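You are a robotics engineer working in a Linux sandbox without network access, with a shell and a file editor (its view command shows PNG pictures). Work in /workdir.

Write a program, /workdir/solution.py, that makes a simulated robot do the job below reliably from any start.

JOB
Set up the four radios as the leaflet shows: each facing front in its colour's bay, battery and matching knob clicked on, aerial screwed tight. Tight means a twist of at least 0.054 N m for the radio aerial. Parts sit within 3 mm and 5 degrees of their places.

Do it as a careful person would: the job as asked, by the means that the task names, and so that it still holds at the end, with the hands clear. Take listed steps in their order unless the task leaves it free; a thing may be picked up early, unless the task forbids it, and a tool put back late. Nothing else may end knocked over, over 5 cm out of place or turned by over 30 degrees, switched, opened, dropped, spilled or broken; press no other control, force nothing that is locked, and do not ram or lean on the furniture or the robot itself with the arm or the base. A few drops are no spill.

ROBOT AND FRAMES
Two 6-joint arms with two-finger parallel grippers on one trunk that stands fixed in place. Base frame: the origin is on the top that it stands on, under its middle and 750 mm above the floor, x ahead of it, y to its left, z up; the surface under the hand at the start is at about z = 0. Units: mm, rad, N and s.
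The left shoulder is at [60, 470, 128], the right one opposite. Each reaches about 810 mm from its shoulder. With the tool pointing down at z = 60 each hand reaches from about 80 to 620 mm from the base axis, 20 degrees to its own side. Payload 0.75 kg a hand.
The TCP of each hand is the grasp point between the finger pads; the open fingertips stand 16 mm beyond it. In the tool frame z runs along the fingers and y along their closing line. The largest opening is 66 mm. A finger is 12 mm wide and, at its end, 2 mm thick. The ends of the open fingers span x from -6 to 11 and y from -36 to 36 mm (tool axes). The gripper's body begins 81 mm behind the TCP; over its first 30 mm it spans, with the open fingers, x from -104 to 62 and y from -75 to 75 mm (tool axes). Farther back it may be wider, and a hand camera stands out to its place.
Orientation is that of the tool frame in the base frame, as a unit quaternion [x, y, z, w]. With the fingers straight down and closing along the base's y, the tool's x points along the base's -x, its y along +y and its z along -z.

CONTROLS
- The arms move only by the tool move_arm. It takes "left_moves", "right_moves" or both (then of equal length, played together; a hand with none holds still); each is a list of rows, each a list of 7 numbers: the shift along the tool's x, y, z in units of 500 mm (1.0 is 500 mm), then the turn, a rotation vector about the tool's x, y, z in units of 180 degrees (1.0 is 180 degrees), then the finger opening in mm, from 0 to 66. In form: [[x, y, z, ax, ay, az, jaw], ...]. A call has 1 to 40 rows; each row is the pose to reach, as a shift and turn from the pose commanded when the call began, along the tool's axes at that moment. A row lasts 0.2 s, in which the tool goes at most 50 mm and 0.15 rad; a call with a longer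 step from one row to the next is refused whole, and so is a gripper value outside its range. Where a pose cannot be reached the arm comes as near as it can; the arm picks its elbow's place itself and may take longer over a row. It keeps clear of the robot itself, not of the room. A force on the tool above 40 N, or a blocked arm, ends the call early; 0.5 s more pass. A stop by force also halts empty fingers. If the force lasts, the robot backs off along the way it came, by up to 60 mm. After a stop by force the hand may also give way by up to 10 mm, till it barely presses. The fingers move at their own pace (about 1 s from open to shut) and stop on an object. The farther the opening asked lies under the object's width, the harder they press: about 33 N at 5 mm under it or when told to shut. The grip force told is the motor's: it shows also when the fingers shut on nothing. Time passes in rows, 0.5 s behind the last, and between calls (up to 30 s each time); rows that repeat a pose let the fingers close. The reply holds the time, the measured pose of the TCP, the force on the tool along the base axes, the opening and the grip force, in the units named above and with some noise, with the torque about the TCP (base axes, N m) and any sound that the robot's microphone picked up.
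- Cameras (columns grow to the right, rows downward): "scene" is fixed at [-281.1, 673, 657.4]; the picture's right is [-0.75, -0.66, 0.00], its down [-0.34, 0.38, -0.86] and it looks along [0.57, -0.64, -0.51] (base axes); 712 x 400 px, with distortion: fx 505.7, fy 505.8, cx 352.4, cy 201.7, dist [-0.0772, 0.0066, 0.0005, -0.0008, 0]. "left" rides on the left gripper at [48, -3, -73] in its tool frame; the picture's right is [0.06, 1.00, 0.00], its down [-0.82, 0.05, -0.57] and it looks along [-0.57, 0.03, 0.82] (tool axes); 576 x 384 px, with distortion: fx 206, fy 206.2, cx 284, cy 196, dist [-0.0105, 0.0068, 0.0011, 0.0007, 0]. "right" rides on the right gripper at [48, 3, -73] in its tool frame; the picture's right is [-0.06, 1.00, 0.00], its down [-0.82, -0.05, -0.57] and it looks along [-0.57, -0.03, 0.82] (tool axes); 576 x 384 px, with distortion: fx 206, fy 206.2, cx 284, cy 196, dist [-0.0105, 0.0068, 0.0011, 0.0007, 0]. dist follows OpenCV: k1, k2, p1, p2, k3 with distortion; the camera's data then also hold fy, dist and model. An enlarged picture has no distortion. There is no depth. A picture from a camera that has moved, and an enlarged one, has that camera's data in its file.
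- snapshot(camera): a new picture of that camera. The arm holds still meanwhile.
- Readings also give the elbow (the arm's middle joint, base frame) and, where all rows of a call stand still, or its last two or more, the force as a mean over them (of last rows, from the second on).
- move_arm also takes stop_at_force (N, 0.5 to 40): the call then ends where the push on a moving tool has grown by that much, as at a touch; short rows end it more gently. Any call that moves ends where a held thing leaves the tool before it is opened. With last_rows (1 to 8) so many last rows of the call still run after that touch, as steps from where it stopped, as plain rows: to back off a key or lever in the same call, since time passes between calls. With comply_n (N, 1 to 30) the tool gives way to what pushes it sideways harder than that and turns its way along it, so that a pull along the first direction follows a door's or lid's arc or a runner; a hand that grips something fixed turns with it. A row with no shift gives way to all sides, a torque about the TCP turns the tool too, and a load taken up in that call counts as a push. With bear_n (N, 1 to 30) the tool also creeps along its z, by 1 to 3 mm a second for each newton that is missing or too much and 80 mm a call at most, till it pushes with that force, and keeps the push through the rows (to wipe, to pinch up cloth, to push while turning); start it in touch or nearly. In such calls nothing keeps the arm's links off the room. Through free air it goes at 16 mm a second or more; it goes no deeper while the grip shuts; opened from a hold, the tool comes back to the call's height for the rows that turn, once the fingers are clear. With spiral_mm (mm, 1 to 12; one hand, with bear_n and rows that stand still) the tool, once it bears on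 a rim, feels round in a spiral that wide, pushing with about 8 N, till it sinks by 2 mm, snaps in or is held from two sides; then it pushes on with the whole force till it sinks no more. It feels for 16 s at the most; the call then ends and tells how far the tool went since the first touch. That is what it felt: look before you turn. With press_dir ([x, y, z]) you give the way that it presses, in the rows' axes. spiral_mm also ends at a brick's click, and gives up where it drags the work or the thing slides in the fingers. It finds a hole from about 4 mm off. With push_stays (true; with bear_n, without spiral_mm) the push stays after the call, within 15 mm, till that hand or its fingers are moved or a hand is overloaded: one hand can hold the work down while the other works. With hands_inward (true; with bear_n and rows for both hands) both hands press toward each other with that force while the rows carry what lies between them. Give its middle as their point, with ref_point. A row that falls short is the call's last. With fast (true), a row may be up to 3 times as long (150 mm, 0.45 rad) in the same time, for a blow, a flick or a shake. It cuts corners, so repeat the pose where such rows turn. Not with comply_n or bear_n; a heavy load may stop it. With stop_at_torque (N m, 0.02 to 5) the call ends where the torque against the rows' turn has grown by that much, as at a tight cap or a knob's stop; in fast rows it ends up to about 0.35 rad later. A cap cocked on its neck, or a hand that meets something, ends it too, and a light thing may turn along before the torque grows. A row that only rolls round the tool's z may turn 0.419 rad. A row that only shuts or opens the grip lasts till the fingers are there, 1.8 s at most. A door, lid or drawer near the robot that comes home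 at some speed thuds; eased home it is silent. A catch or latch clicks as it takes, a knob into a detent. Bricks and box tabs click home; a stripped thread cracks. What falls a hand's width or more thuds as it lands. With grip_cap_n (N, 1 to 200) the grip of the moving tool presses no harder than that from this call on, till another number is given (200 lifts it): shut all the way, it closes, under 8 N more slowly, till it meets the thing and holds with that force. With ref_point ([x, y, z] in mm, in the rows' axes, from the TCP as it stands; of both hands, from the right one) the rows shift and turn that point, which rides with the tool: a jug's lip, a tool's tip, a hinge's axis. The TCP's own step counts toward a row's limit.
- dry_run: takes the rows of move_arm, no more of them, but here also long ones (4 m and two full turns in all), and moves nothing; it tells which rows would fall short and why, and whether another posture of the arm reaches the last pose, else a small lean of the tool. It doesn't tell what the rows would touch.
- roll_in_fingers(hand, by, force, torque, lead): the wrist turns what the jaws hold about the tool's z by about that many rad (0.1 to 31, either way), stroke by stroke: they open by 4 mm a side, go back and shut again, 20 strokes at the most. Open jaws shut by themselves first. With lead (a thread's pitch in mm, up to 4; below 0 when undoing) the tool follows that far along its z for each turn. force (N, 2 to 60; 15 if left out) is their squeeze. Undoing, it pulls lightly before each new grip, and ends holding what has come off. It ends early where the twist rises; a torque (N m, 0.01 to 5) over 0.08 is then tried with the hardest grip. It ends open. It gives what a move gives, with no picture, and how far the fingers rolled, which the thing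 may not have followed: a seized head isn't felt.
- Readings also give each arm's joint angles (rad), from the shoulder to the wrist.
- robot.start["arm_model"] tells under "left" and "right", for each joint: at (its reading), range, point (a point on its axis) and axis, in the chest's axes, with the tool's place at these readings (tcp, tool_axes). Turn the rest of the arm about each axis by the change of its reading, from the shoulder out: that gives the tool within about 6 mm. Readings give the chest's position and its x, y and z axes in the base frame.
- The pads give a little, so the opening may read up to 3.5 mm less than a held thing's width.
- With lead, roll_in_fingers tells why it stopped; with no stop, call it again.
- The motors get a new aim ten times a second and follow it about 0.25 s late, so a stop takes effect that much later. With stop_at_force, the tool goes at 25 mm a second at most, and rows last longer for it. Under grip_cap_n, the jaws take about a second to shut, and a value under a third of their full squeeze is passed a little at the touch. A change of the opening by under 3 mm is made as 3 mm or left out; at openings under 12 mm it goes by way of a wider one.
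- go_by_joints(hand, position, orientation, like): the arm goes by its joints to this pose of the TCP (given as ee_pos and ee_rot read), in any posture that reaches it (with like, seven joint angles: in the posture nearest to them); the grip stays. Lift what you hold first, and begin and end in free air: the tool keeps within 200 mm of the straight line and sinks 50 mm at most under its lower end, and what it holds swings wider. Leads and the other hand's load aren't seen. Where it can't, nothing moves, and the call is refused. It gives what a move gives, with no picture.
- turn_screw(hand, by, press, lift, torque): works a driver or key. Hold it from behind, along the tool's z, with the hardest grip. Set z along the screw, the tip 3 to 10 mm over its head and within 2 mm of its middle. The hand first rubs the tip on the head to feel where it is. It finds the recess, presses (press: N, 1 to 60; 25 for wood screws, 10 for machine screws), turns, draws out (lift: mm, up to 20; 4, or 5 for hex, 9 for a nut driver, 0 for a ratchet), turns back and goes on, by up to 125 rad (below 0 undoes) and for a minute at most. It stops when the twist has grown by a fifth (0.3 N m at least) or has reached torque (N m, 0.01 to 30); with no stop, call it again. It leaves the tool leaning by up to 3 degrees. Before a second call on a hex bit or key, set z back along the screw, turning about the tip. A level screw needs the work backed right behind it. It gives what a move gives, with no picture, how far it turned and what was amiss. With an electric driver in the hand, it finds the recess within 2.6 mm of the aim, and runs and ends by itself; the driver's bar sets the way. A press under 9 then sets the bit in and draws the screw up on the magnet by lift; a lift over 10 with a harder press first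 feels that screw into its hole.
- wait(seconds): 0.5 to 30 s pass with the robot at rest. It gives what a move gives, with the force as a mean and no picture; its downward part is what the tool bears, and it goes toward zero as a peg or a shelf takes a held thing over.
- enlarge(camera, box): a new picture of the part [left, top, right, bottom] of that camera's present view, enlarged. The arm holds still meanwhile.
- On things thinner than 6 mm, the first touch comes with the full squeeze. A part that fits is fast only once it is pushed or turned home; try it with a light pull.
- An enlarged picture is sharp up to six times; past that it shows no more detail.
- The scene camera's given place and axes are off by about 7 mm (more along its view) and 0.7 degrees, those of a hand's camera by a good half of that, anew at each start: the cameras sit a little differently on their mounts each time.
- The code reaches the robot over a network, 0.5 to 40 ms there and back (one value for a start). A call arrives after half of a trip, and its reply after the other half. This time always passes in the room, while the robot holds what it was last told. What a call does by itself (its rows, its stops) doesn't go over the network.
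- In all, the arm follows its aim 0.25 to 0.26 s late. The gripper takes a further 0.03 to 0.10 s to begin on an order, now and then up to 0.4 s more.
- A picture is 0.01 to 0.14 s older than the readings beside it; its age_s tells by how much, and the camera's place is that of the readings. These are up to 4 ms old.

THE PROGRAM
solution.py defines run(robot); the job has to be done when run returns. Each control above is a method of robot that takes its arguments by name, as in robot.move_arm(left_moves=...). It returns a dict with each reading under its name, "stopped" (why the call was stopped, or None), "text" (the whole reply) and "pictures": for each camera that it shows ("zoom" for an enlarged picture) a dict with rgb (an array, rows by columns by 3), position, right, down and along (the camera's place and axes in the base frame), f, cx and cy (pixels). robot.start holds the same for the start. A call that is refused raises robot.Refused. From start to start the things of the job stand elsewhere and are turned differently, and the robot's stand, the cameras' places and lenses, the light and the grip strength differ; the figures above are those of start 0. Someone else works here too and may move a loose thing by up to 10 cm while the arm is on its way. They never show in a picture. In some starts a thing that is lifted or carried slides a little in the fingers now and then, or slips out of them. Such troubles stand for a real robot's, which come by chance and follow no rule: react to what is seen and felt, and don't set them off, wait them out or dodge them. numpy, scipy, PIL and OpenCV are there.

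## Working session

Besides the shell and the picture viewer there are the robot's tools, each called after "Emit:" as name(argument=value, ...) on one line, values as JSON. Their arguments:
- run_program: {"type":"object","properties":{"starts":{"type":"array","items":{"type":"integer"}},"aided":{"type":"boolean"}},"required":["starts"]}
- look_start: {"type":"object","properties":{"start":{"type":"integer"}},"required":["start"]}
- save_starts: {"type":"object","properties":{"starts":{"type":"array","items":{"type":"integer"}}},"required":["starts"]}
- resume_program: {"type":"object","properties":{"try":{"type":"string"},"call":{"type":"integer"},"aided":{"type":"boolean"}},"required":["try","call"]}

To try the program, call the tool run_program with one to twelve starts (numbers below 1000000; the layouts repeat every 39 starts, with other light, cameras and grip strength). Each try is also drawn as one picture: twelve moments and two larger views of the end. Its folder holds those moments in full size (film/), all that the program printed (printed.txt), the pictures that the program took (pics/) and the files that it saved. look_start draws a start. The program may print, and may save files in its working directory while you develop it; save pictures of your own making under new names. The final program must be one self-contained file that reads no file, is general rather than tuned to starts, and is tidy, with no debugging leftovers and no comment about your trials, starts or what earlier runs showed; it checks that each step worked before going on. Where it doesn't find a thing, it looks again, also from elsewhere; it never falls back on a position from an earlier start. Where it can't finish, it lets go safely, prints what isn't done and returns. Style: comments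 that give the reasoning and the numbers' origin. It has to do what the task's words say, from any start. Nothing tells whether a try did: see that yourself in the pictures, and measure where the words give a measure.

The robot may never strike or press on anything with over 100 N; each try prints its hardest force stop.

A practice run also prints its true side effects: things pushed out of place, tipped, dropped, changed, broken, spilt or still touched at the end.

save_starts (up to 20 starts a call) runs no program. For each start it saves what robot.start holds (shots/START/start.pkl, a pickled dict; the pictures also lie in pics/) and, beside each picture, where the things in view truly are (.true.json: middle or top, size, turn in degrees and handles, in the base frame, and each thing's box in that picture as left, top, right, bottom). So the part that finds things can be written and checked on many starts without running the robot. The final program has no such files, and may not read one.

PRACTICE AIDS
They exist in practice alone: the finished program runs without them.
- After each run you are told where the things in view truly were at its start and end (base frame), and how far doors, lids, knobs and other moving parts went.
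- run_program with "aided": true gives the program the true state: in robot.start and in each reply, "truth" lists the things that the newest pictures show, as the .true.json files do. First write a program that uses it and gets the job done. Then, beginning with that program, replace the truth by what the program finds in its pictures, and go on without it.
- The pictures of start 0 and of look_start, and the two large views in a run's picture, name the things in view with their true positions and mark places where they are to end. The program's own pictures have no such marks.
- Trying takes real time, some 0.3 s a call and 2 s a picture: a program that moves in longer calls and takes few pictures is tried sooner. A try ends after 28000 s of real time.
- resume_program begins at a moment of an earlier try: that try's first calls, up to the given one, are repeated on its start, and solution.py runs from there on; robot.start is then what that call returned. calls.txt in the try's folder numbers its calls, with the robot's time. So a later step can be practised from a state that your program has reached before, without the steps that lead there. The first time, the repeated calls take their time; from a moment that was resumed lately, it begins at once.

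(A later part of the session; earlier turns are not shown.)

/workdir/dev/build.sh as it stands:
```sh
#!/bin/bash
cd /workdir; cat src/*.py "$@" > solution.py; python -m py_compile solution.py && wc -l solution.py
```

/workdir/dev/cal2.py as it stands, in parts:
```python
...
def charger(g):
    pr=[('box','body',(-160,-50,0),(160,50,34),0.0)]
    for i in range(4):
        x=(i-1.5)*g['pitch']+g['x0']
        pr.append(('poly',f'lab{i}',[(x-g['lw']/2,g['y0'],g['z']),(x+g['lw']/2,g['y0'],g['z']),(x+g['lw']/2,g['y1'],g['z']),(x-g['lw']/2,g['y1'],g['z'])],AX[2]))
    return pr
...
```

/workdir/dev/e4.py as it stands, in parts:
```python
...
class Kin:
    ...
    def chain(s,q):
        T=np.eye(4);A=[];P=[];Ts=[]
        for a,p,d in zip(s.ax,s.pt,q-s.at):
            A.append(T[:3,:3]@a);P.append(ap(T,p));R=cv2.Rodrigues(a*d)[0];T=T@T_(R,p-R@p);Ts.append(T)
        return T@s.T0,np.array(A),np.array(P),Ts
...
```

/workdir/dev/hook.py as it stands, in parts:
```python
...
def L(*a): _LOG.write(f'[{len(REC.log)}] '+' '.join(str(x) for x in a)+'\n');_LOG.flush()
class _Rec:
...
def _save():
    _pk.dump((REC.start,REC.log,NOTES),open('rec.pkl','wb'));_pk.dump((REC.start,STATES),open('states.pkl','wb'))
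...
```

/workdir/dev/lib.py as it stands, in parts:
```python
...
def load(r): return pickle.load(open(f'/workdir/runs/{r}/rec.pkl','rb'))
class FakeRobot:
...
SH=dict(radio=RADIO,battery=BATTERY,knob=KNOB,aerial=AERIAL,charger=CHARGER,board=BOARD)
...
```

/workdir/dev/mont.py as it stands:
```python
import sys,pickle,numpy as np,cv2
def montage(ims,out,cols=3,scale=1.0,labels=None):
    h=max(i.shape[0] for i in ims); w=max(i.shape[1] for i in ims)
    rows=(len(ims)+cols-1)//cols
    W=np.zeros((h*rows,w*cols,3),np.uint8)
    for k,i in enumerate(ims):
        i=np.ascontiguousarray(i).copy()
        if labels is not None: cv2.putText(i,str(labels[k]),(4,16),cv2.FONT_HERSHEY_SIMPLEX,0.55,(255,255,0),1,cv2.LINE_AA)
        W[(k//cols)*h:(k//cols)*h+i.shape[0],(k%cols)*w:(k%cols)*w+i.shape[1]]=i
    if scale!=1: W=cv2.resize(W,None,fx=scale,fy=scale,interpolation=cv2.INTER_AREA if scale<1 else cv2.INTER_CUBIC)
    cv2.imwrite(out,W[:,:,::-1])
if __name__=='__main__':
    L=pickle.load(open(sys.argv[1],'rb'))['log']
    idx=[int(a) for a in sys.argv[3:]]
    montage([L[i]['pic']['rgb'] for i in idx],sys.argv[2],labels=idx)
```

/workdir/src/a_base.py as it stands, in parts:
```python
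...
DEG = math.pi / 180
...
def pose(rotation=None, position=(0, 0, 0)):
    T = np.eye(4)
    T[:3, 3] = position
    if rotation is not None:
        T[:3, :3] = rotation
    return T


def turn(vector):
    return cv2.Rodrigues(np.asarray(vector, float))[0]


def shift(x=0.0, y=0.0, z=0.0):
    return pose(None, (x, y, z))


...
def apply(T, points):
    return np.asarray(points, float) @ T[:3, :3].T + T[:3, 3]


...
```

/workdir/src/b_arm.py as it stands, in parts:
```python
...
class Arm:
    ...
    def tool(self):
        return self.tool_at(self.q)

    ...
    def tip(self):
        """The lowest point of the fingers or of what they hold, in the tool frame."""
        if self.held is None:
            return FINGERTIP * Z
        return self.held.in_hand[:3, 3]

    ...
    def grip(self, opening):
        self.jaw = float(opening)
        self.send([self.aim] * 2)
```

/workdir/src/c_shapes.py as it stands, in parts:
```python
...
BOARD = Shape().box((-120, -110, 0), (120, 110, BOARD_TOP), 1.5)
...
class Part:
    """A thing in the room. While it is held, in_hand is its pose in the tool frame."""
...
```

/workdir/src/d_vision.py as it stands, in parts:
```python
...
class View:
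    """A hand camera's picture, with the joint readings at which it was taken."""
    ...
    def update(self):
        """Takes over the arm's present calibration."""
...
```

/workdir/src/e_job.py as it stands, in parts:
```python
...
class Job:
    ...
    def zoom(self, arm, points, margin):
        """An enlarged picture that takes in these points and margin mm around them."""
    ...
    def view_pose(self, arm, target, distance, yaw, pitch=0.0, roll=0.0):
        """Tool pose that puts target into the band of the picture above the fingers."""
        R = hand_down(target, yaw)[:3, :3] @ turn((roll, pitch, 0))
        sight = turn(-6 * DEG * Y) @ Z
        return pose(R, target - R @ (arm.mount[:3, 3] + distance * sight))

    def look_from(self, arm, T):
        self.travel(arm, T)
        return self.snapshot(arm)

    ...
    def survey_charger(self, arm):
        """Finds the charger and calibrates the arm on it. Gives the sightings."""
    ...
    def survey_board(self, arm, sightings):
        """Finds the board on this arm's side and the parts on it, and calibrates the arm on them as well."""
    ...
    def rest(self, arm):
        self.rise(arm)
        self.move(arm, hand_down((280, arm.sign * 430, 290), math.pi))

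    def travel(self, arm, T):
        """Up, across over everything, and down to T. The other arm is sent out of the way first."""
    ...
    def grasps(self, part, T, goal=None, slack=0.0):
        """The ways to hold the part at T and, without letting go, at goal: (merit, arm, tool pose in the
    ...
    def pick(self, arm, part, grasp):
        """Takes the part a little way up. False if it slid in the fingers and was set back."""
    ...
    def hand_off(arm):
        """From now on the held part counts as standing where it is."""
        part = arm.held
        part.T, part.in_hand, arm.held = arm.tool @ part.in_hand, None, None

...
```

View /workdir/pics/a.png

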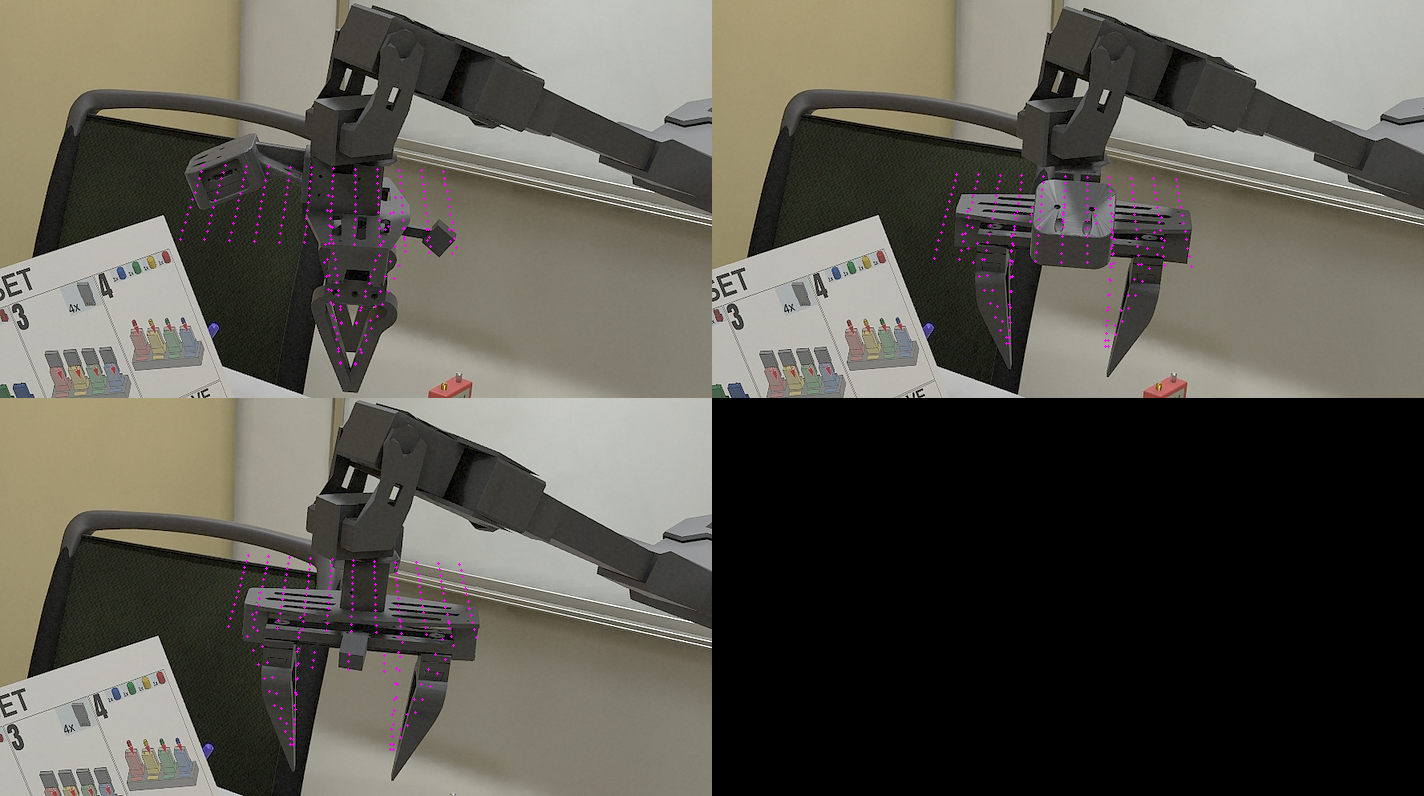

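```bash
cd /workdir; cat > dev/x12.py <<'E'
def run(robot):
    global REC,JOB
    REC=_Rec(robot);JOB=Job(REC);job=JOB;CASES=[]
    try:
        for arm in job.arms: job.rest(arm)
        for arm in job.arms: job.survey_board(arm,job.survey_charger(arm))
        rng=np.random.default_rng(int(abs(job.charger.T[0,3])*100))
        def some(n,k): 
            P=[p for p in job.parts if p.name==n];return [P[i] for i in rng.permutation(len(P))[:k]]
        for part in some('aerial',2)+some('knob',2)+some('battery',2)+some('radio',1):
          try:
            ways=job.grasps(part,part.T)
            if not ways: continue
            _,arm,grasp=ways[0]
            home=part.T[:3,3].copy()
            if not job.pick(arm,part,grasp): continue
            if rng.random()<0.45 and part.name in('battery','aerial'): spot=home[:2]+rng.normal(size=2)*4;tilt=3
            else: spot=np.array([rng.uniform(110,170),arm.sign*rng.uniform(90,260)]);tilt=35
            a=rng.uniform(0,6.28)
            T=pose(turn(tilt*DEG*np.array([math.cos(a),math.sin(a),0]))@arm.tool[:3,:3],(0,0,0))
            T[:3,3]=np.r_[spot,60]-T[:3,:3]@arm.tip()
            job.travel(arm,T);arm.grip(66);job.hand_off(arm);REC.wait(seconds=2)
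            case=dict(part=job.parts.index(part),call=len(REC.log),far=[],near=[])
            x,y=part.T[:2,3];tr={}
            for dx,dy,yaw in ((-60,0,180),(60,0,180),(0,-60,90),(0,60,-90)):
                v=job.look_from(arm,job.view_pose(arm,(x+dx,y+dy,30),310,yaw*DEG));case['far'].append((v.idx,v.q,v.width,arm.side))
                for t in REC.log[-1][2]['truth']:
                    if part.name in t['name'].split()[-1] and (part.colour or '') in t['name'] and not any(np.linalg.norm(apply(o.T,o.shape.height/2*Z)-t['centre'])<12 for o in job.parts if o is not part and o.name==part.name): tr=t
            case['truth']=tr;L('CASE',part,tr)
            if tr and tr['centre'][2]>0:
                c=np.array(tr['centre']);arm=job.arms[int(c[1]>0)]
                for yaw in (180,60,-60):
                    out=c-arm.chain.shoulder
                    job.travel(arm,job.view_pose(arm,c,240,math.atan2(out[1],out[0])+yaw*DEG,-15*DEG))
                    v=job.zoom(arm,[c],60);case['near'].append((v.idx,v.q,v.width,arm.side))
            CASES.append(case);job.parts.remove(part)
            job.parts.append(Part('board',BOARD,T=shift(0,0,-500)))
          except Trouble as e:
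            L('TROUBLE',e)
            if arm.held: arm.grip(66);job.hand_off(arm)
    except Exception: L(_tb.format_exc());print(_tb.format_exc().strip().split('\n')[-1])
    finally: _save();_pk.dump(CASES,open('cases.pkl','wb'))
E
dev/build.sh dev/hook.py dev/x12.py
```

```text
1654 solution.py
```

Emit:
run_program(starts=[1,2,3,4,6,7,8,9], aided=true)

```text
start 1: the program ran to its end; ended at 593 s after 308 calls; force stops 1, the hardest at 47 N; side effects: none; picture: runs/030_start1/film.png
truly, at the start (base frame, mm): radio charger middle [240.0, -57.0, 17.0], turned -97.0 degrees; red crew radio middle [367.0, -422.0, 63.0], turned -90.0 degrees; yellow crew radio middle [356.0, 320.0, 63.0], turned -88.0 degrees; green crew radio middle [367.0, -302.0, 63.0], turned -90.0 degrees; blue crew radio middle [360.0, 200.0, 63.0], turned -88.0 degrees; radio battery middle [297.0, -422.0, 55.0], turned -90.0 degrees; red channel knob middle [219.0, 300.0, 18.0], turned 28.0 degrees; radio aerial middle [223.0, -394.0, 40.0], turned -90.0 degrees; radio battery middle [286.0, 317.0, 55.0], turned -88.0 degrees; yellow channel knob middle [217.0, 167.0, 18.0], turned -88.0 degrees; radio aerial middle [212.0, 343.0, 40.0], turned -88.0 degrees; radio battery middle [297.0, -302.0, 55.0], turned -90.0 degrees; green channel knob middle [223.0, -450.0, 18.0], turned -90.0 degrees; radio battery middle [290.0, 197.0, 55.0], turned -88.0 degrees; radio aerial middle [215.0, 223.0, 40.0], turned -88.0 degrees; pen cap middle [619.0, -353.0, 102.0], turned 27.0 degrees
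truly, at the end (base frame, mm): radio charger middle [240.0, -57.0, 17.0], turned -97.0 degrees; red crew radio middle [83.0, -183.0, 20.0], turned 167.0 degrees; yellow crew radio middle [356.0, 320.0, 63.0], turned -88.0 degrees; green crew radio middle [367.0, -302.0, 63.0], turned -90.0 degrees; blue crew radio middle [360.0, 200.0, 63.0], turned -88.0 degrees; radio battery middle [297.0, -422.0, 55.0], turned -90.0 degrees; red channel knob middle [169.0, 177.0, 8.0], turned -175.0 degrees; radio aerial middle [223.0, -394.0, 40.0], turned -90.0 degrees; radio battery middle [286.0, 317.0, 55.0], turned -88.0 degrees; yellow channel knob middle [167.0, 203.0, 8.0], turned -123.0 degrees; radio aerial middle [212.0, 343.0, 40.0], turned -88.0 degrees; radio battery middle [253.0, -288.0, 31.0], turned -85.0 degrees; green channel knob middle [223.0, -450.0, 18.0], turned -90.0 degrees; radio aerial middle [235.0, -231.0, 32.0], turned -75.0 degrees; radio battery middle [30.0, 201.0, 9.0], turned 97.0 degrees; radio aerial middle [215.0, 178.0, 16.0], turned -121.0 degrees

start 2: the program ran to its end; ended at 566 s after 278 calls; force stops 0; side effects: crew radios battery1 on the floor; picture: runs/030_start2/film.png
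truly, at the start (base frame, mm): radio charger middle [246.0, -14.0, 17.0], turned -11.0 degrees; red crew radio middle [367.0, -422.0, 63.0], turned -90.0 degrees; yellow crew radio middle [343.0, 304.0, 63.0], turned 0.0 degrees; green crew radio middle [350.0, -299.0, 63.0], turned 12.0 degrees; blue crew radio middle [329.0, 194.0, 63.0], turned -94.0 degrees; radio battery middle [297.0, -422.0, 55.0], turned -90.0 degrees; red channel knob middle [192.0, 296.0, 18.0], turned -94.0 degrees; radio aerial middle [223.0, -394.0, 40.0], turned -90.0 degrees; radio battery middle [267.0, 319.0, 55.0], turned -94.0 degrees; yellow channel knob middle [184.0, 176.0, 18.0], turned -94.0 degrees; radio aerial middle [196.0, 352.0, 40.0], turned -94.0 degrees; radio battery middle [297.0, -302.0, 55.0], turned -90.0 degrees; green channel knob middle [241.0, -458.0, 18.0], turned 115.0 degrees; radio battery middle [259.0, 199.0, 55.0], turned -94.0 degrees; blue channel knob middle [227.0, -344.0, 18.0], turned 37.0 degrees; radio aerial middle [188.0, 232.0, 40.0], turned -94.0 degrees
truly, at the end (base frame, mm): radio charger middle [246.0, -14.0, 17.0], turned -11.0 degrees; red crew radio middle [367.0, -422.0, 63.0], turned -90.0 degrees; yellow crew radio middle [347.0, 304.0, 65.0], turned 0.0 degrees; green crew radio middle [177.0, -198.0, 21.0], turned 8.0 degrees; blue crew radio middle [329.0, 194.0, 63.0], turned -94.0 degrees; red channel knob middle [128.0, 83.0, 8.0], turned -43.0 degrees; radio aerial middle [101.0, -250.0, 7.0], turned -78.0 degrees; radio battery middle [291.0, 317.0, 58.0], turned -98.0 degrees; yellow channel knob middle [184.0, 176.0, 18.0], turned -94.0 degrees; radio aerial middle [196.0, 352.0, 40.0], turned -94.0 degrees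; radio battery middle [297.0, -302.0, 55.0], turned -90.0 degrees; green channel knob middle [242.0, -417.0, 18.0], turned 109.0 degrees; radio aerial middle [223.0, -274.0, 40.0], turned -90.0 degrees; radio battery middle [259.0, 199.0, 55.0], turned -94.0 degrees; blue channel knob middle [227.0, -344.0, 18.0], turned 37.0 degrees; crew radio parts board middle [295.0, -362.0, 12.0], turned -90.0 degrees

start 3: the program ran to its end; ended at 598 s after 305 calls; force stops 0; side effects: none; picture: runs/030_start3/film.png
truly, at the start (base frame, mm): radio charger middle [303.0, 9.0, 17.0], turned -90.0 degrees; red crew radio middle [343.0, -384.0, 63.0], turned -20.0 degrees; yellow crew radio middle [367.0, 372.0, 63.0], turned -90.0 degrees; green crew radio middle [335.0, -249.0, 63.0], turned 81.0 degrees; blue crew radio middle [352.0, 232.0, 63.0], turned 163.0 degrees; radio battery middle [283.0, -367.0, 55.0], turned -94.0 degrees; red channel knob middle [228.0, 328.0, 18.0], turned 12.0 degrees; radio aerial middle [211.0, -334.0, 40.0], turned -94.0 degrees; radio battery middle [297.0, 372.0, 55.0], turned -90.0 degrees; yellow channel knob middle [223.0, 224.0, 18.0], turned -90.0 degrees; radio battery middle [290.0, -247.0, 55.0], turned -94.0 degrees; green channel knob middle [207.0, -390.0, 18.0], turned -94.0 degrees; radio aerial middle [219.0, -214.0, 40.0], turned -94.0 degrees; radio battery middle [297.0, 252.0, 55.0], turned -90.0 degrees; blue channel knob middle [215.0, -270.0, 18.0], turned -94.0 degrees; radio aerial middle [223.0, 280.0, 40.0], turned -90.0 degrees
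truly, at the end (base frame, mm): radio charger middle [303.0, 9.0, 17.0], turned -90.0 degrees; red crew radio middle [343.0, -384.0, 63.0], turned -20.0 degrees; yellow crew radio middle [367.0, 372.0, 63.0], turned -90.0 degrees; green crew radio middle [94.0, -265.0, 54.0], turned 78.0 degrees; blue crew radio middle [352.0, 232.0, 63.0], turned 163.0 degrees; radio battery middle [295.0, -368.0, 64.0], turned -110.0 degrees; red channel knob middle [176.0, 255.0, 9.0], turned 137.0 degrees; radio aerial middle [100.0, -181.0, 7.0], turned -40.0 degrees; radio battery middle [109.0, 235.0, 9.0], turned 59.0 degrees; yellow channel knob middle [223.0, 224.0, 18.0], turned -90.0 degrees; radio aerial middle [223.0, 400.0, 40.0], turned -90.0 degrees; radio battery middle [290.0, -247.0, 55.0], turned -94.0 degrees; green channel knob middle [262.0, -202.0, 17.0], turned 11.0 degrees; radio aerial middle [219.0, -214.0, 40.0], turned -94.0 degrees; radio battery middle [297.0, 252.0, 55.0], turned -90.0 degrees; blue channel knob middle [215.0, -270.0, 18.0], turned -94.0 degrees

start 4: the program ran to its end; ended at 509 s after 263 calls; force stops 0; side effects: none; picture: runs/030_start4/film.png
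truly, at the start (base frame, mm): radio charger middle [260.0, -6.0, 17.0], turned -109.0 degrees; red crew radio middle [367.0, -372.0, 63.0], turned -90.0 degrees; yellow crew radio middle [374.0, 371.0, 63.0], turned -87.0 degrees; green crew radio middle [367.0, -252.0, 63.0], turned -90.0 degrees; blue crew radio middle [379.0, 251.0, 63.0], turned -87.0 degrees; radio battery middle [297.0, -372.0, 55.0], turned -90.0 degrees; red channel knob middle [231.0, 337.0, 18.0], turned -87.0 degrees; radio aerial middle [223.0, -344.0, 40.0], turned -90.0 degrees; radio battery middle [303.0, 368.0, 55.0], turned -87.0 degrees; yellow channel knob middle [251.0, 218.0, 18.0], turned -118.0 degrees; radio aerial middle [228.0, 393.0, 40.0], turned -87.0 degrees; radio battery middle [297.0, -252.0, 55.0], turned -90.0 degrees; green channel knob middle [223.0, -400.0, 18.0], turned -90.0 degrees; radio aerial middle [223.0, -224.0, 40.0], turned -90.0 degrees; radio battery middle [309.0, 248.0, 55.0], turned -87.0 degrees; blue channel knob middle [223.0, -280.0, 18.0], turned -90.0 degrees
truly, at the end (base frame, mm): radio charger middle [260.0, -6.0, 17.0], turned -109.0 degrees; red crew radio middle [367.0, -372.0, 63.0], turned -90.0 degrees; yellow crew radio middle [374.0, 371.0, 63.0], turned -87.0 degrees; green crew radio middle [367.0, -252.0, 63.0], turned -90.0 degrees; blue crew radio middle [60.0, 241.0, 20.0], turned -77.0 degrees; radio battery middle [300.0, -372.0, 55.0], turned -90.0 degrees; red channel knob middle [214.0, 241.0, 17.0], turned -108.0 degrees; radio aerial middle [263.0, -347.0, 35.0], turned -97.0 degrees; radio battery middle [305.0, 324.0, 44.0], turned 93.0 degrees; yellow channel knob middle [251.0, 218.0, 18.0], turned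 -118.0 degrees; radio aerial middle [228.0, 393.0, 40.0], turned -87.0 degrees; radio battery middle [167.0, -208.0, 14.0], turned -44.0 degrees; green channel knob middle [252.0, -408.0, 18.0], turned -94.0 degrees; radio battery middle [308.0, 247.0, 55.0], turned -87.0 degrees; blue channel knob middle [223.0, -280.0, 18.0], turned -90.0 degrees; radio aerial middle [234.0, 273.0, 40.0], turned -87.0 degrees

start 6: the program ran to its end; ended at 617 s after 313 calls; force stops 0; side effects: none; picture: runs/030_start6/film.png
truly, at the start (base frame, mm): radio charger middle [234.0, 45.0, 17.0], turned -32.0 degrees; red crew radio middle [355.0, -311.0, 63.0], turned 73.0 degrees; yellow crew radio middle [353.0, 408.0, 63.0], turned 2.0 degrees; green crew radio middle [372.0, -204.0, 63.0], turned -91.0 degrees; blue crew radio middle [358.0, 299.0, 63.0], turned -88.0 degrees; radio battery middle [299.0, -322.0, 55.0], turned -91.0 degrees; red channel knob middle [210.0, 385.0, 18.0], turned -88.0 degrees; radio aerial middle [226.0, -292.0, 40.0], turned -91.0 degrees; radio battery middle [283.0, 416.0, 55.0], turned -88.0 degrees; yellow channel knob middle [205.0, 275.0, 18.0], turned 19.0 degrees; radio aerial middle [208.0, 441.0, 40.0], turned -88.0 degrees; radio battery middle [302.0, -202.0, 55.0], turned -91.0 degrees; green channel knob middle [225.0, -348.0, 18.0], turned -91.0 degrees; radio aerial middle [229.0, -172.0, 40.0], turned -91.0 degrees; radio battery middle [287.0, 296.0, 55.0], turned -88.0 degrees; blue channel knob middle [235.0, -209.0, 18.0], turned -2.0 degrees
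truly, at the end (base frame, mm): radio charger middle [234.0, 45.0, 17.0], turned -32.0 degrees; red crew radio middle [184.0, -268.0, 29.0], turned -1.0 degrees; yellow crew radio middle [357.0, 408.0, 64.0], turned 2.0 degrees; green crew radio middle [372.0, -204.0, 63.0], turned -91.0 degrees; blue crew radio middle [358.0, 299.0, 63.0], turned -88.0 degrees; radio battery middle [301.0, -277.0, 48.0], turned -91.0 degrees; red channel knob middle [100.0, 100.0, 43.0], turned -90.0 degrees; radio aerial middle [275.0, -222.0, 16.0], turned 16.0 degrees; radio battery middle [302.0, 409.0, 60.0], turned -98.0 degrees; yellow channel knob middle [205.0, 275.0, 18.0], turned 19.0 degrees; radio aerial middle [208.0, 441.0, 40.0], turned -88.0 degrees; radio battery middle [302.0, -202.0, 55.0], turned -91.0 degrees; green channel knob middle [225.0, -348.0, 18.0], turned -91.0 degrees; radio aerial middle [136.0, 17.0, 7.0], turned -73.0 degrees; radio battery middle [287.0, 296.0, 55.0], turned -88.0 degrees; blue channel knob middle [152.0, -133.0, 9.0], turned -97.0 degrees

start 7: the program ran to its end; ended at 308 s after 163 calls; force stops 0; side effects: none; picture: runs/030_start7/film.png
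truly, at the start (base frame, mm): radio charger middle [258.0, 0.0, 17.0], turned 97.0 degrees; red crew radio middle [367.0, -372.0, 63.0], turned -90.0 degrees; yellow crew radio middle [367.0, 372.0, 63.0], turned -90.0 degrees; green crew radio middle [367.0, -252.0, 63.0], turned -90.0 degrees; blue crew radio middle [367.0, 252.0, 63.0], turned -90.0 degrees; radio battery middle [297.0, -372.0, 55.0], turned -90.0 degrees; red channel knob middle [223.0, 344.0, 18.0], turned -90.0 degrees; radio aerial middle [223.0, -344.0, 40.0], turned -90.0 degrees; radio battery middle [297.0, 372.0, 55.0], turned -90.0 degrees; yellow channel knob middle [223.0, 224.0, 18.0], turned -90.0 degrees; radio aerial middle [223.0, 400.0, 40.0], turned -90.0 degrees; radio battery middle [297.0, -252.0, 55.0], turned -90.0 degrees; green channel knob middle [223.0, -400.0, 18.0], turned -90.0 degrees; radio aerial middle [223.0, -224.0, 40.0], turned -90.0 degrees; radio battery middle [297.0, 252.0, 55.0], turned -90.0 degrees; blue channel knob middle [223.0, -280.0, 18.0], turned -90.0 degrees
truly, at the end (base frame, mm): radio charger middle [258.0, 0.0, 17.0], turned 97.0 degrees; red crew radio middle [367.0, -372.0, 63.0], turned -90.0 degrees; yellow crew radio middle [367.0, 372.0, 63.0], turned -90.0 degrees; green crew radio middle [367.0, -252.0, 63.0], turned -90.0 degrees; blue crew radio middle [367.0, 252.0, 63.0], turned -90.0 degrees; radio battery middle [297.0, -372.0, 55.0], turned -90.0 degrees; red channel knob middle [-32.0, 136.0, 9.0], turned -91.0 degrees; radio aerial middle [-48.0, -156.0, 7.0], turned -37.0 degrees; radio battery middle [297.0, 372.0, 55.0], turned -90.0 degrees; yellow channel knob middle [223.0, 224.0, 18.0], turned -90.0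 degrees; radio aerial middle [223.0, 400.0, 40.0], turned -90.0 degrees; radio battery middle [297.0, -252.0, 55.0], turned -90.0 degrees; green channel knob middle [223.0, -400.0, 18.0], turned -90.0 degrees; radio aerial middle [222.0, -223.0, 40.0], turned -92.0 degrees; radio battery middle [297.0, 252.0, 55.0], turned -90.0 degrees; blue channel knob middle [223.0, -280.0, 18.0], turned -90.0 degrees

start 8: the program ran to its end; ended at 596 s after 303 calls; force stops 0; side effects: crew radios battery2 on the floor; crew radios aerial2 on the floor; picture: runs/030_start8/film.png
truly, at the start (base frame, mm): radio charger middle [231.0, -46.0, 17.0], turned 167.0 degrees; red crew radio middle [383.0, -373.0, 63.0], turned -90.0 degrees; yellow crew radio middle [367.0, 372.0, 63.0], turned -90.0 degrees; green crew radio middle [382.0, -253.0, 63.0], turned -90.0 degrees; blue crew radio middle [367.0, 252.0, 63.0], turned -90.0 degrees; radio battery middle [312.0, -373.0, 55.0], turned -90.0 degrees; red channel knob middle [223.0, 344.0, 18.0], turned -90.0 degrees; radio aerial middle [239.0, -345.0, 40.0], turned -90.0 degrees; radio battery middle [297.0, 372.0, 55.0], turned -90.0 degrees; yellow channel knob middle [207.0, 208.0, 18.0], turned -40.0 degrees; radio aerial middle [223.0, 400.0, 40.0], turned -90.0 degrees; radio battery middle [312.0, -253.0, 55.0], turned -90.0 degrees; green channel knob middle [239.0, -401.0, 18.0], turned -90.0 degrees; radio aerial middle [238.0, -225.0, 40.0], turned -90.0 degrees; radio battery middle [297.0, 252.0, 55.0], turned -90.0 degrees; blue channel knob middle [238.0, -281.0, 18.0], turned -90.0 degrees
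truly, at the end (base frame, mm): radio charger middle [231.0, -46.0, 17.0], turned 167.0 degrees; red crew radio middle [131.0, -265.0, 27.0], turned 76.0 degrees; yellow crew radio middle [367.0, 372.0, 63.0], turned -90.0 degrees; green crew radio middle [382.0, -253.0, 63.0], turned -90.0 degrees; blue crew radio middle [367.0, 252.0, 63.0], turned -90.0 degrees; radio battery middle [312.0, -373.0, 55.0], turned -90.0 degrees; red channel knob middle [223.0, 344.0, 18.0], turned -90.0 degrees; radio aerial middle [281.0, -325.0, 16.0], turned -66.0 degrees; radio battery middle [64.0, 1299.0, -741.0], turned -94.0 degrees; yellow channel knob middle [63.0, -16.0, 9.0], turned -11.0 degrees; radio aerial middle [349.0, 888.0, -743.0], turned 20.0 degrees; radio battery middle [312.0, -253.0, 55.0], turned -90.0 degrees; green channel knob middle [232.0, -134.0, 9.0], turned -107.0 degrees; radio aerial middle [238.0, -225.0, 40.0], turned -90.0 degrees; radio battery middle [296.0, 252.0, 55.0], turned -90.0 degrees; blue channel knob middle [238.0, -281.0, 18.0], turned -90.0 degrees

start 9: the program ran to its end; ended at 585 s after 308 calls; force stops 0; side effects: crew radios aerial2 on the floor; picture: runs/030_start9/film.png
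truly, at the start (base frame, mm): radio charger middle [255.0, -67.0, 17.0], turned -90.0 degrees; red crew radio middle [367.0, -422.0, 63.0], turned -90.0 degrees; yellow crew radio middle [367.0, 322.0, 63.0], turned -90.0 degrees; green crew radio middle [367.0, -302.0, 63.0], turned -90.0 degrees; blue crew radio middle [361.0, 194.0, 63.0], turned -4.0 degrees; radio battery middle [297.0, -422.0, 55.0], turned -90.0 degrees; red channel knob middle [223.0, 294.0, 18.0], turned -90.0 degrees; radio aerial middle [223.0, -394.0, 40.0], turned -90.0 degrees; radio battery middle [297.0, 322.0, 55.0], turned -90.0 degrees; yellow channel knob middle [228.0, 159.0, 18.0], turned -2.0 degrees; radio aerial middle [223.0, 350.0, 40.0], turned -90.0 degrees; radio battery middle [297.0, -302.0, 55.0], turned -90.0 degrees; green channel knob middle [223.0, -450.0, 18.0], turned -90.0 degrees; radio aerial middle [223.0, -274.0, 40.0], turned -90.0 degrees; radio battery middle [297.0, 202.0, 55.0], turned -90.0 degrees; blue channel knob middle [223.0, -330.0, 18.0], turned -90.0 degrees
truly, at the end (base frame, mm): radio charger middle [255.0, -67.0, 17.0], turned -90.0 degrees; red crew radio middle [70.0, -178.0, 20.0], turned -60.0 degrees; yellow crew radio middle [367.0, 322.0, 63.0], turned -90.0 degrees; green crew radio middle [367.0, -302.0, 63.0], turned -90.0 degrees; radio battery middle [297.0, -422.0, 55.0], turned -90.0 degrees; red channel knob middle [109.0, 336.0, 8.0], turned -97.0 degrees; radio aerial middle [166.0, -71.0, 7.0], turned -167.0 degrees; radio battery middle [294.0, 275.0, 44.0], turned 90.0 degrees; radio aerial middle [129.0, 312.0, -743.0], turned -156.0 degrees; radio battery middle [297.0, -302.0, 55.0], turned -90.0 degrees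; green channel knob middle [29.0, -101.0, 9.0], turned -103.0 degrees; radio aerial middle [223.0, -274.0, 40.0], turned -90.0 degrees; radio battery middle [154.0, 217.0, 9.0], turned -5.0 degrees; radio aerial middle [223.0, 230.0, 40.0], turned -90.0 degrees; crew radio parts board middle [295.0, 262.0, 12.0], turned -90.0 degrees; crew radio parts board middle [295.0, -362.0, 12.0], turned -90.0 degrees
```

```bash
cd /workdir/dev; grep -h "TROUBLE\|Traceback\|force" ../runs/030_*/log.txt | cut -c1-200| head; cat > lc.py <<'E'
from lib import *
import copy
def cases(pat='030'):
    for d in sorted(glob.glob(f'/workdir/runs/{pat}_*')):
        run=os.path.basename(d);st,log,_=load(run);states=pickle.load(open(d+'/states.pkl','rb'))[1]
        for k,c in enumerate(pickle.load(open(d+'/cases.pkl','rb'))):
            if not c['truth'] or c['truth']['centre'][2]<0: continue
            S=pickle.loads(states[c['call']]);job=Job(FakeRobot(st))
            job.parts=[Part(p['name'],SH[p['name']]) for p in S['parts']]
            for p,dd in zip(job.parts,S['parts']): p.__dict__.update(dd)
            job.charger=job.parts[0]
            for a,dd in zip(job.arms,S['arms']): a.__dict__.update(dd)
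            def mk(idx,q,w,side):
                a=job.arms[side=='left'];a.q=q;a.width=w
                return View(a,list(log[idx][2]['pictures'].values())[0])
            yield f'{run[9:]}.{k}',job,job.parts[c['part']],[mk(*v) for v in c['far']],[mk(*v) for v in c['near']],c['truth']
if __name__=='__main__':
    ims={};lab={}
    for name,job,part,far,near,t in cases():
        print(name,part,'from',part.T[:2,3].round(),t['centre'],t['yaw'],t['tilt'],'dist %.0f'%np.linalg.norm(part.T[:2,3]-t['centre'][:2]))
        ims.setdefault(part.name,[]).append(np.clip(near[0].image[:,96:480]*150,0,255).astype(np.uint8));lab.setdefault(part.name,[]).append(name)
    montage(ims['battery']+ims['radio'],'/workdir/pics/a.png',cols=6,scale=0.62,labels=lab['battery']+lab['radio'])
    montage(ims['aerial']+ims['knob'],'/workdir/pics/b.png',cols=7,scale=0.55,labels=lab['aerial']+lab['knob'])
E
python lc.py
```

```text
[130]   !! move_arm ['stopped in row 1 (left hand): the force on the tool passed its limit at 47 N (the readings are from after the stop); the commanded pose is now the measured one']
[132] TROUBLE the green knob is not where it was
[109] TROUBLE the aerial is not where it was
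[113] TROUBLE the green knob is not where it was
[159] TROUBLE the left arm was stopped on its way
[160] TROUBLE the left arm was stopped on its way
[161] TROUBLE the left arm was stopped on its way
[162] TROUBLE the left arm was stopped on its way
[163] TROUBLE the left arm was stopped on its way
[152] TROUBLE the right arm was stopped on its way
1.1 aerial from [ 231. -268.] [216.0, 183.0, 16.0] 59.0 90 dist 451
1.2 yellow knob from [149. 204.] [157.0, 183.0, 8.0] -82.0 88 dist 22
1.3 red knob from [125. 172.] [134.0, 157.0, 8.0] 36.0 88 dist 17
1.4 battery from [135. 146.] [30.0, 201.0, 9.0] 97.0 90 dist 118
1.5 battery from [ 306. -297.] [30.0, 201.0, 9.0] 97.0 90 dist 570
1.6 red radio from [ 155. -255.] [83.0, -183.0, 20.0] 167.0 90 dist 102
2.0 aerial from [ 129. -247.] [101.0, -250.0, 7.0] -78.0 90 dist 28
2.1 aerial from [148. 119.] [101.0, -250.0, 7.0] -78.0 90 dist 372
2.2 red knob from [114. 177.] [128.0, 83.0, 8.0] -43.0 90 dist 95
2.3 battery from [259. 311.] [291.0, 317.0, 58.0] -98.0 40 dist 33
2.4 battery from [ 299. -414.] [291.0, 317.0, 58.0] -98.0 40 dist 731
2.5 green radio from [ 163. -138.] [177.0, -198.0, 21.0] 8.0 89 dist 61
3.1 aerial from [ 122. -159.] [100.0, -181.0, 7.0] -40.0 90 dist 31
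3.2 green knob from [ 129. -251.] [130.0, -245.0, 9.0] -95.0 0 dist 6
3.3 red knob from [138. 182.] [113.0, 214.0, 9.0] 44.0 180 dist 40
3.4 battery from [155. 159.] [109.0, 235.0, 9.0] 59.0 90 dist 89
3.5 battery from [ 282. -373.] [109.0, 235.0, 9.0] 59.0 90 dist 633
3.6 green radio from [ 153. -228.] [94.0, -265.0, 54.0] 78.0 0 dist 70
4.0 aerial from [ 222. -234.] [179.0, -172.0, 7.0] 113.0 90 dist 76
4.1 red knob from [118. 168.] [169.0, 243.0, 8.0] -177.0 90 dist 91
4.2 battery from [305. 372.] [305.0, 324.0, 44.0] 92.0 102 dist 48
4.3 battery from [ 161. -248.] [167.0, -208.0, 14.0] -44.0 82 dist 41
4.4 blue radio from [142. 248.] [60.0, 241.0, 20.0] -77.0 90 dist 82
6.0 aerial from [ 232. -179.] [136.0, 17.0, 7.0] -73.0 90 dist 218
6.1 aerial from [ 229. -291.] [136.0, 17.0, 7.0] -73.0 90 dist 321
6.2 red knob from [112.  94.] [100.0, 100.0, 43.0] -90.0 0 dist 13
6.3 blue knob from [ 127. -145.] [152.0, -133.0, 9.0] -97.0 180 dist 28
6.4 battery from [288. 405.] [287.0, 296.0, 55.0] -88.0 0 dist 109
6.5 battery from [ 310. -328.] [287.0, 296.0, 55.0] -88.0 0 dist 625
6.6 red radio from [ 165. -187.] [184.0, -268.0, 29.0] -1.0 90 dist 83
7.0 aerial from [ 232. -345.] [223.0, -224.0, 40.0] -90.0 0 dist 121
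7.1 aerial from [ 237. -222.] [222.0, -223.0, 40.0] -92.0 0 dist 15
8.0 aerial from [ 236. -342.] [281.0, -325.0, 16.0] -66.0 90 dist 48
8.2 yellow knob from [135. 136.] [63.0, -16.0, 9.0] -11.0 90 dist 168
8.3 green knob from [ 146. -203.] [232.0, -134.0, 9.0] -107.0 0 dist 110
8.4 battery from [289. 255.] [296.0, 252.0, 55.0] -90.0 0 dist 8
8.5 battery from [287. 367.] [296.0, 252.0, 55.0] -90.0 0 dist 116
8.6 red radio from [ 149. -170.] [131.0, -265.0, 27.0] 76.0 94 dist 97
9.0 aerial from [139. -90.] [153.0, -75.0, 7.0] -68.0 90 dist 21
9.2 red knob from [123. 249.] [123.0, 233.0, 8.0] 112.0 88 dist 16
9.3 battery from [130. 143.] [154.0, 217.0, 9.0] -5.0 90 dist 78
9.4 battery from [309. 328.] [154.0, 217.0, 9.0] -5.0 90 dist 191
9.5 red radio from [ 137. -117.] [70.0, -178.0, 20.0] -60.0 90 dist 90
```

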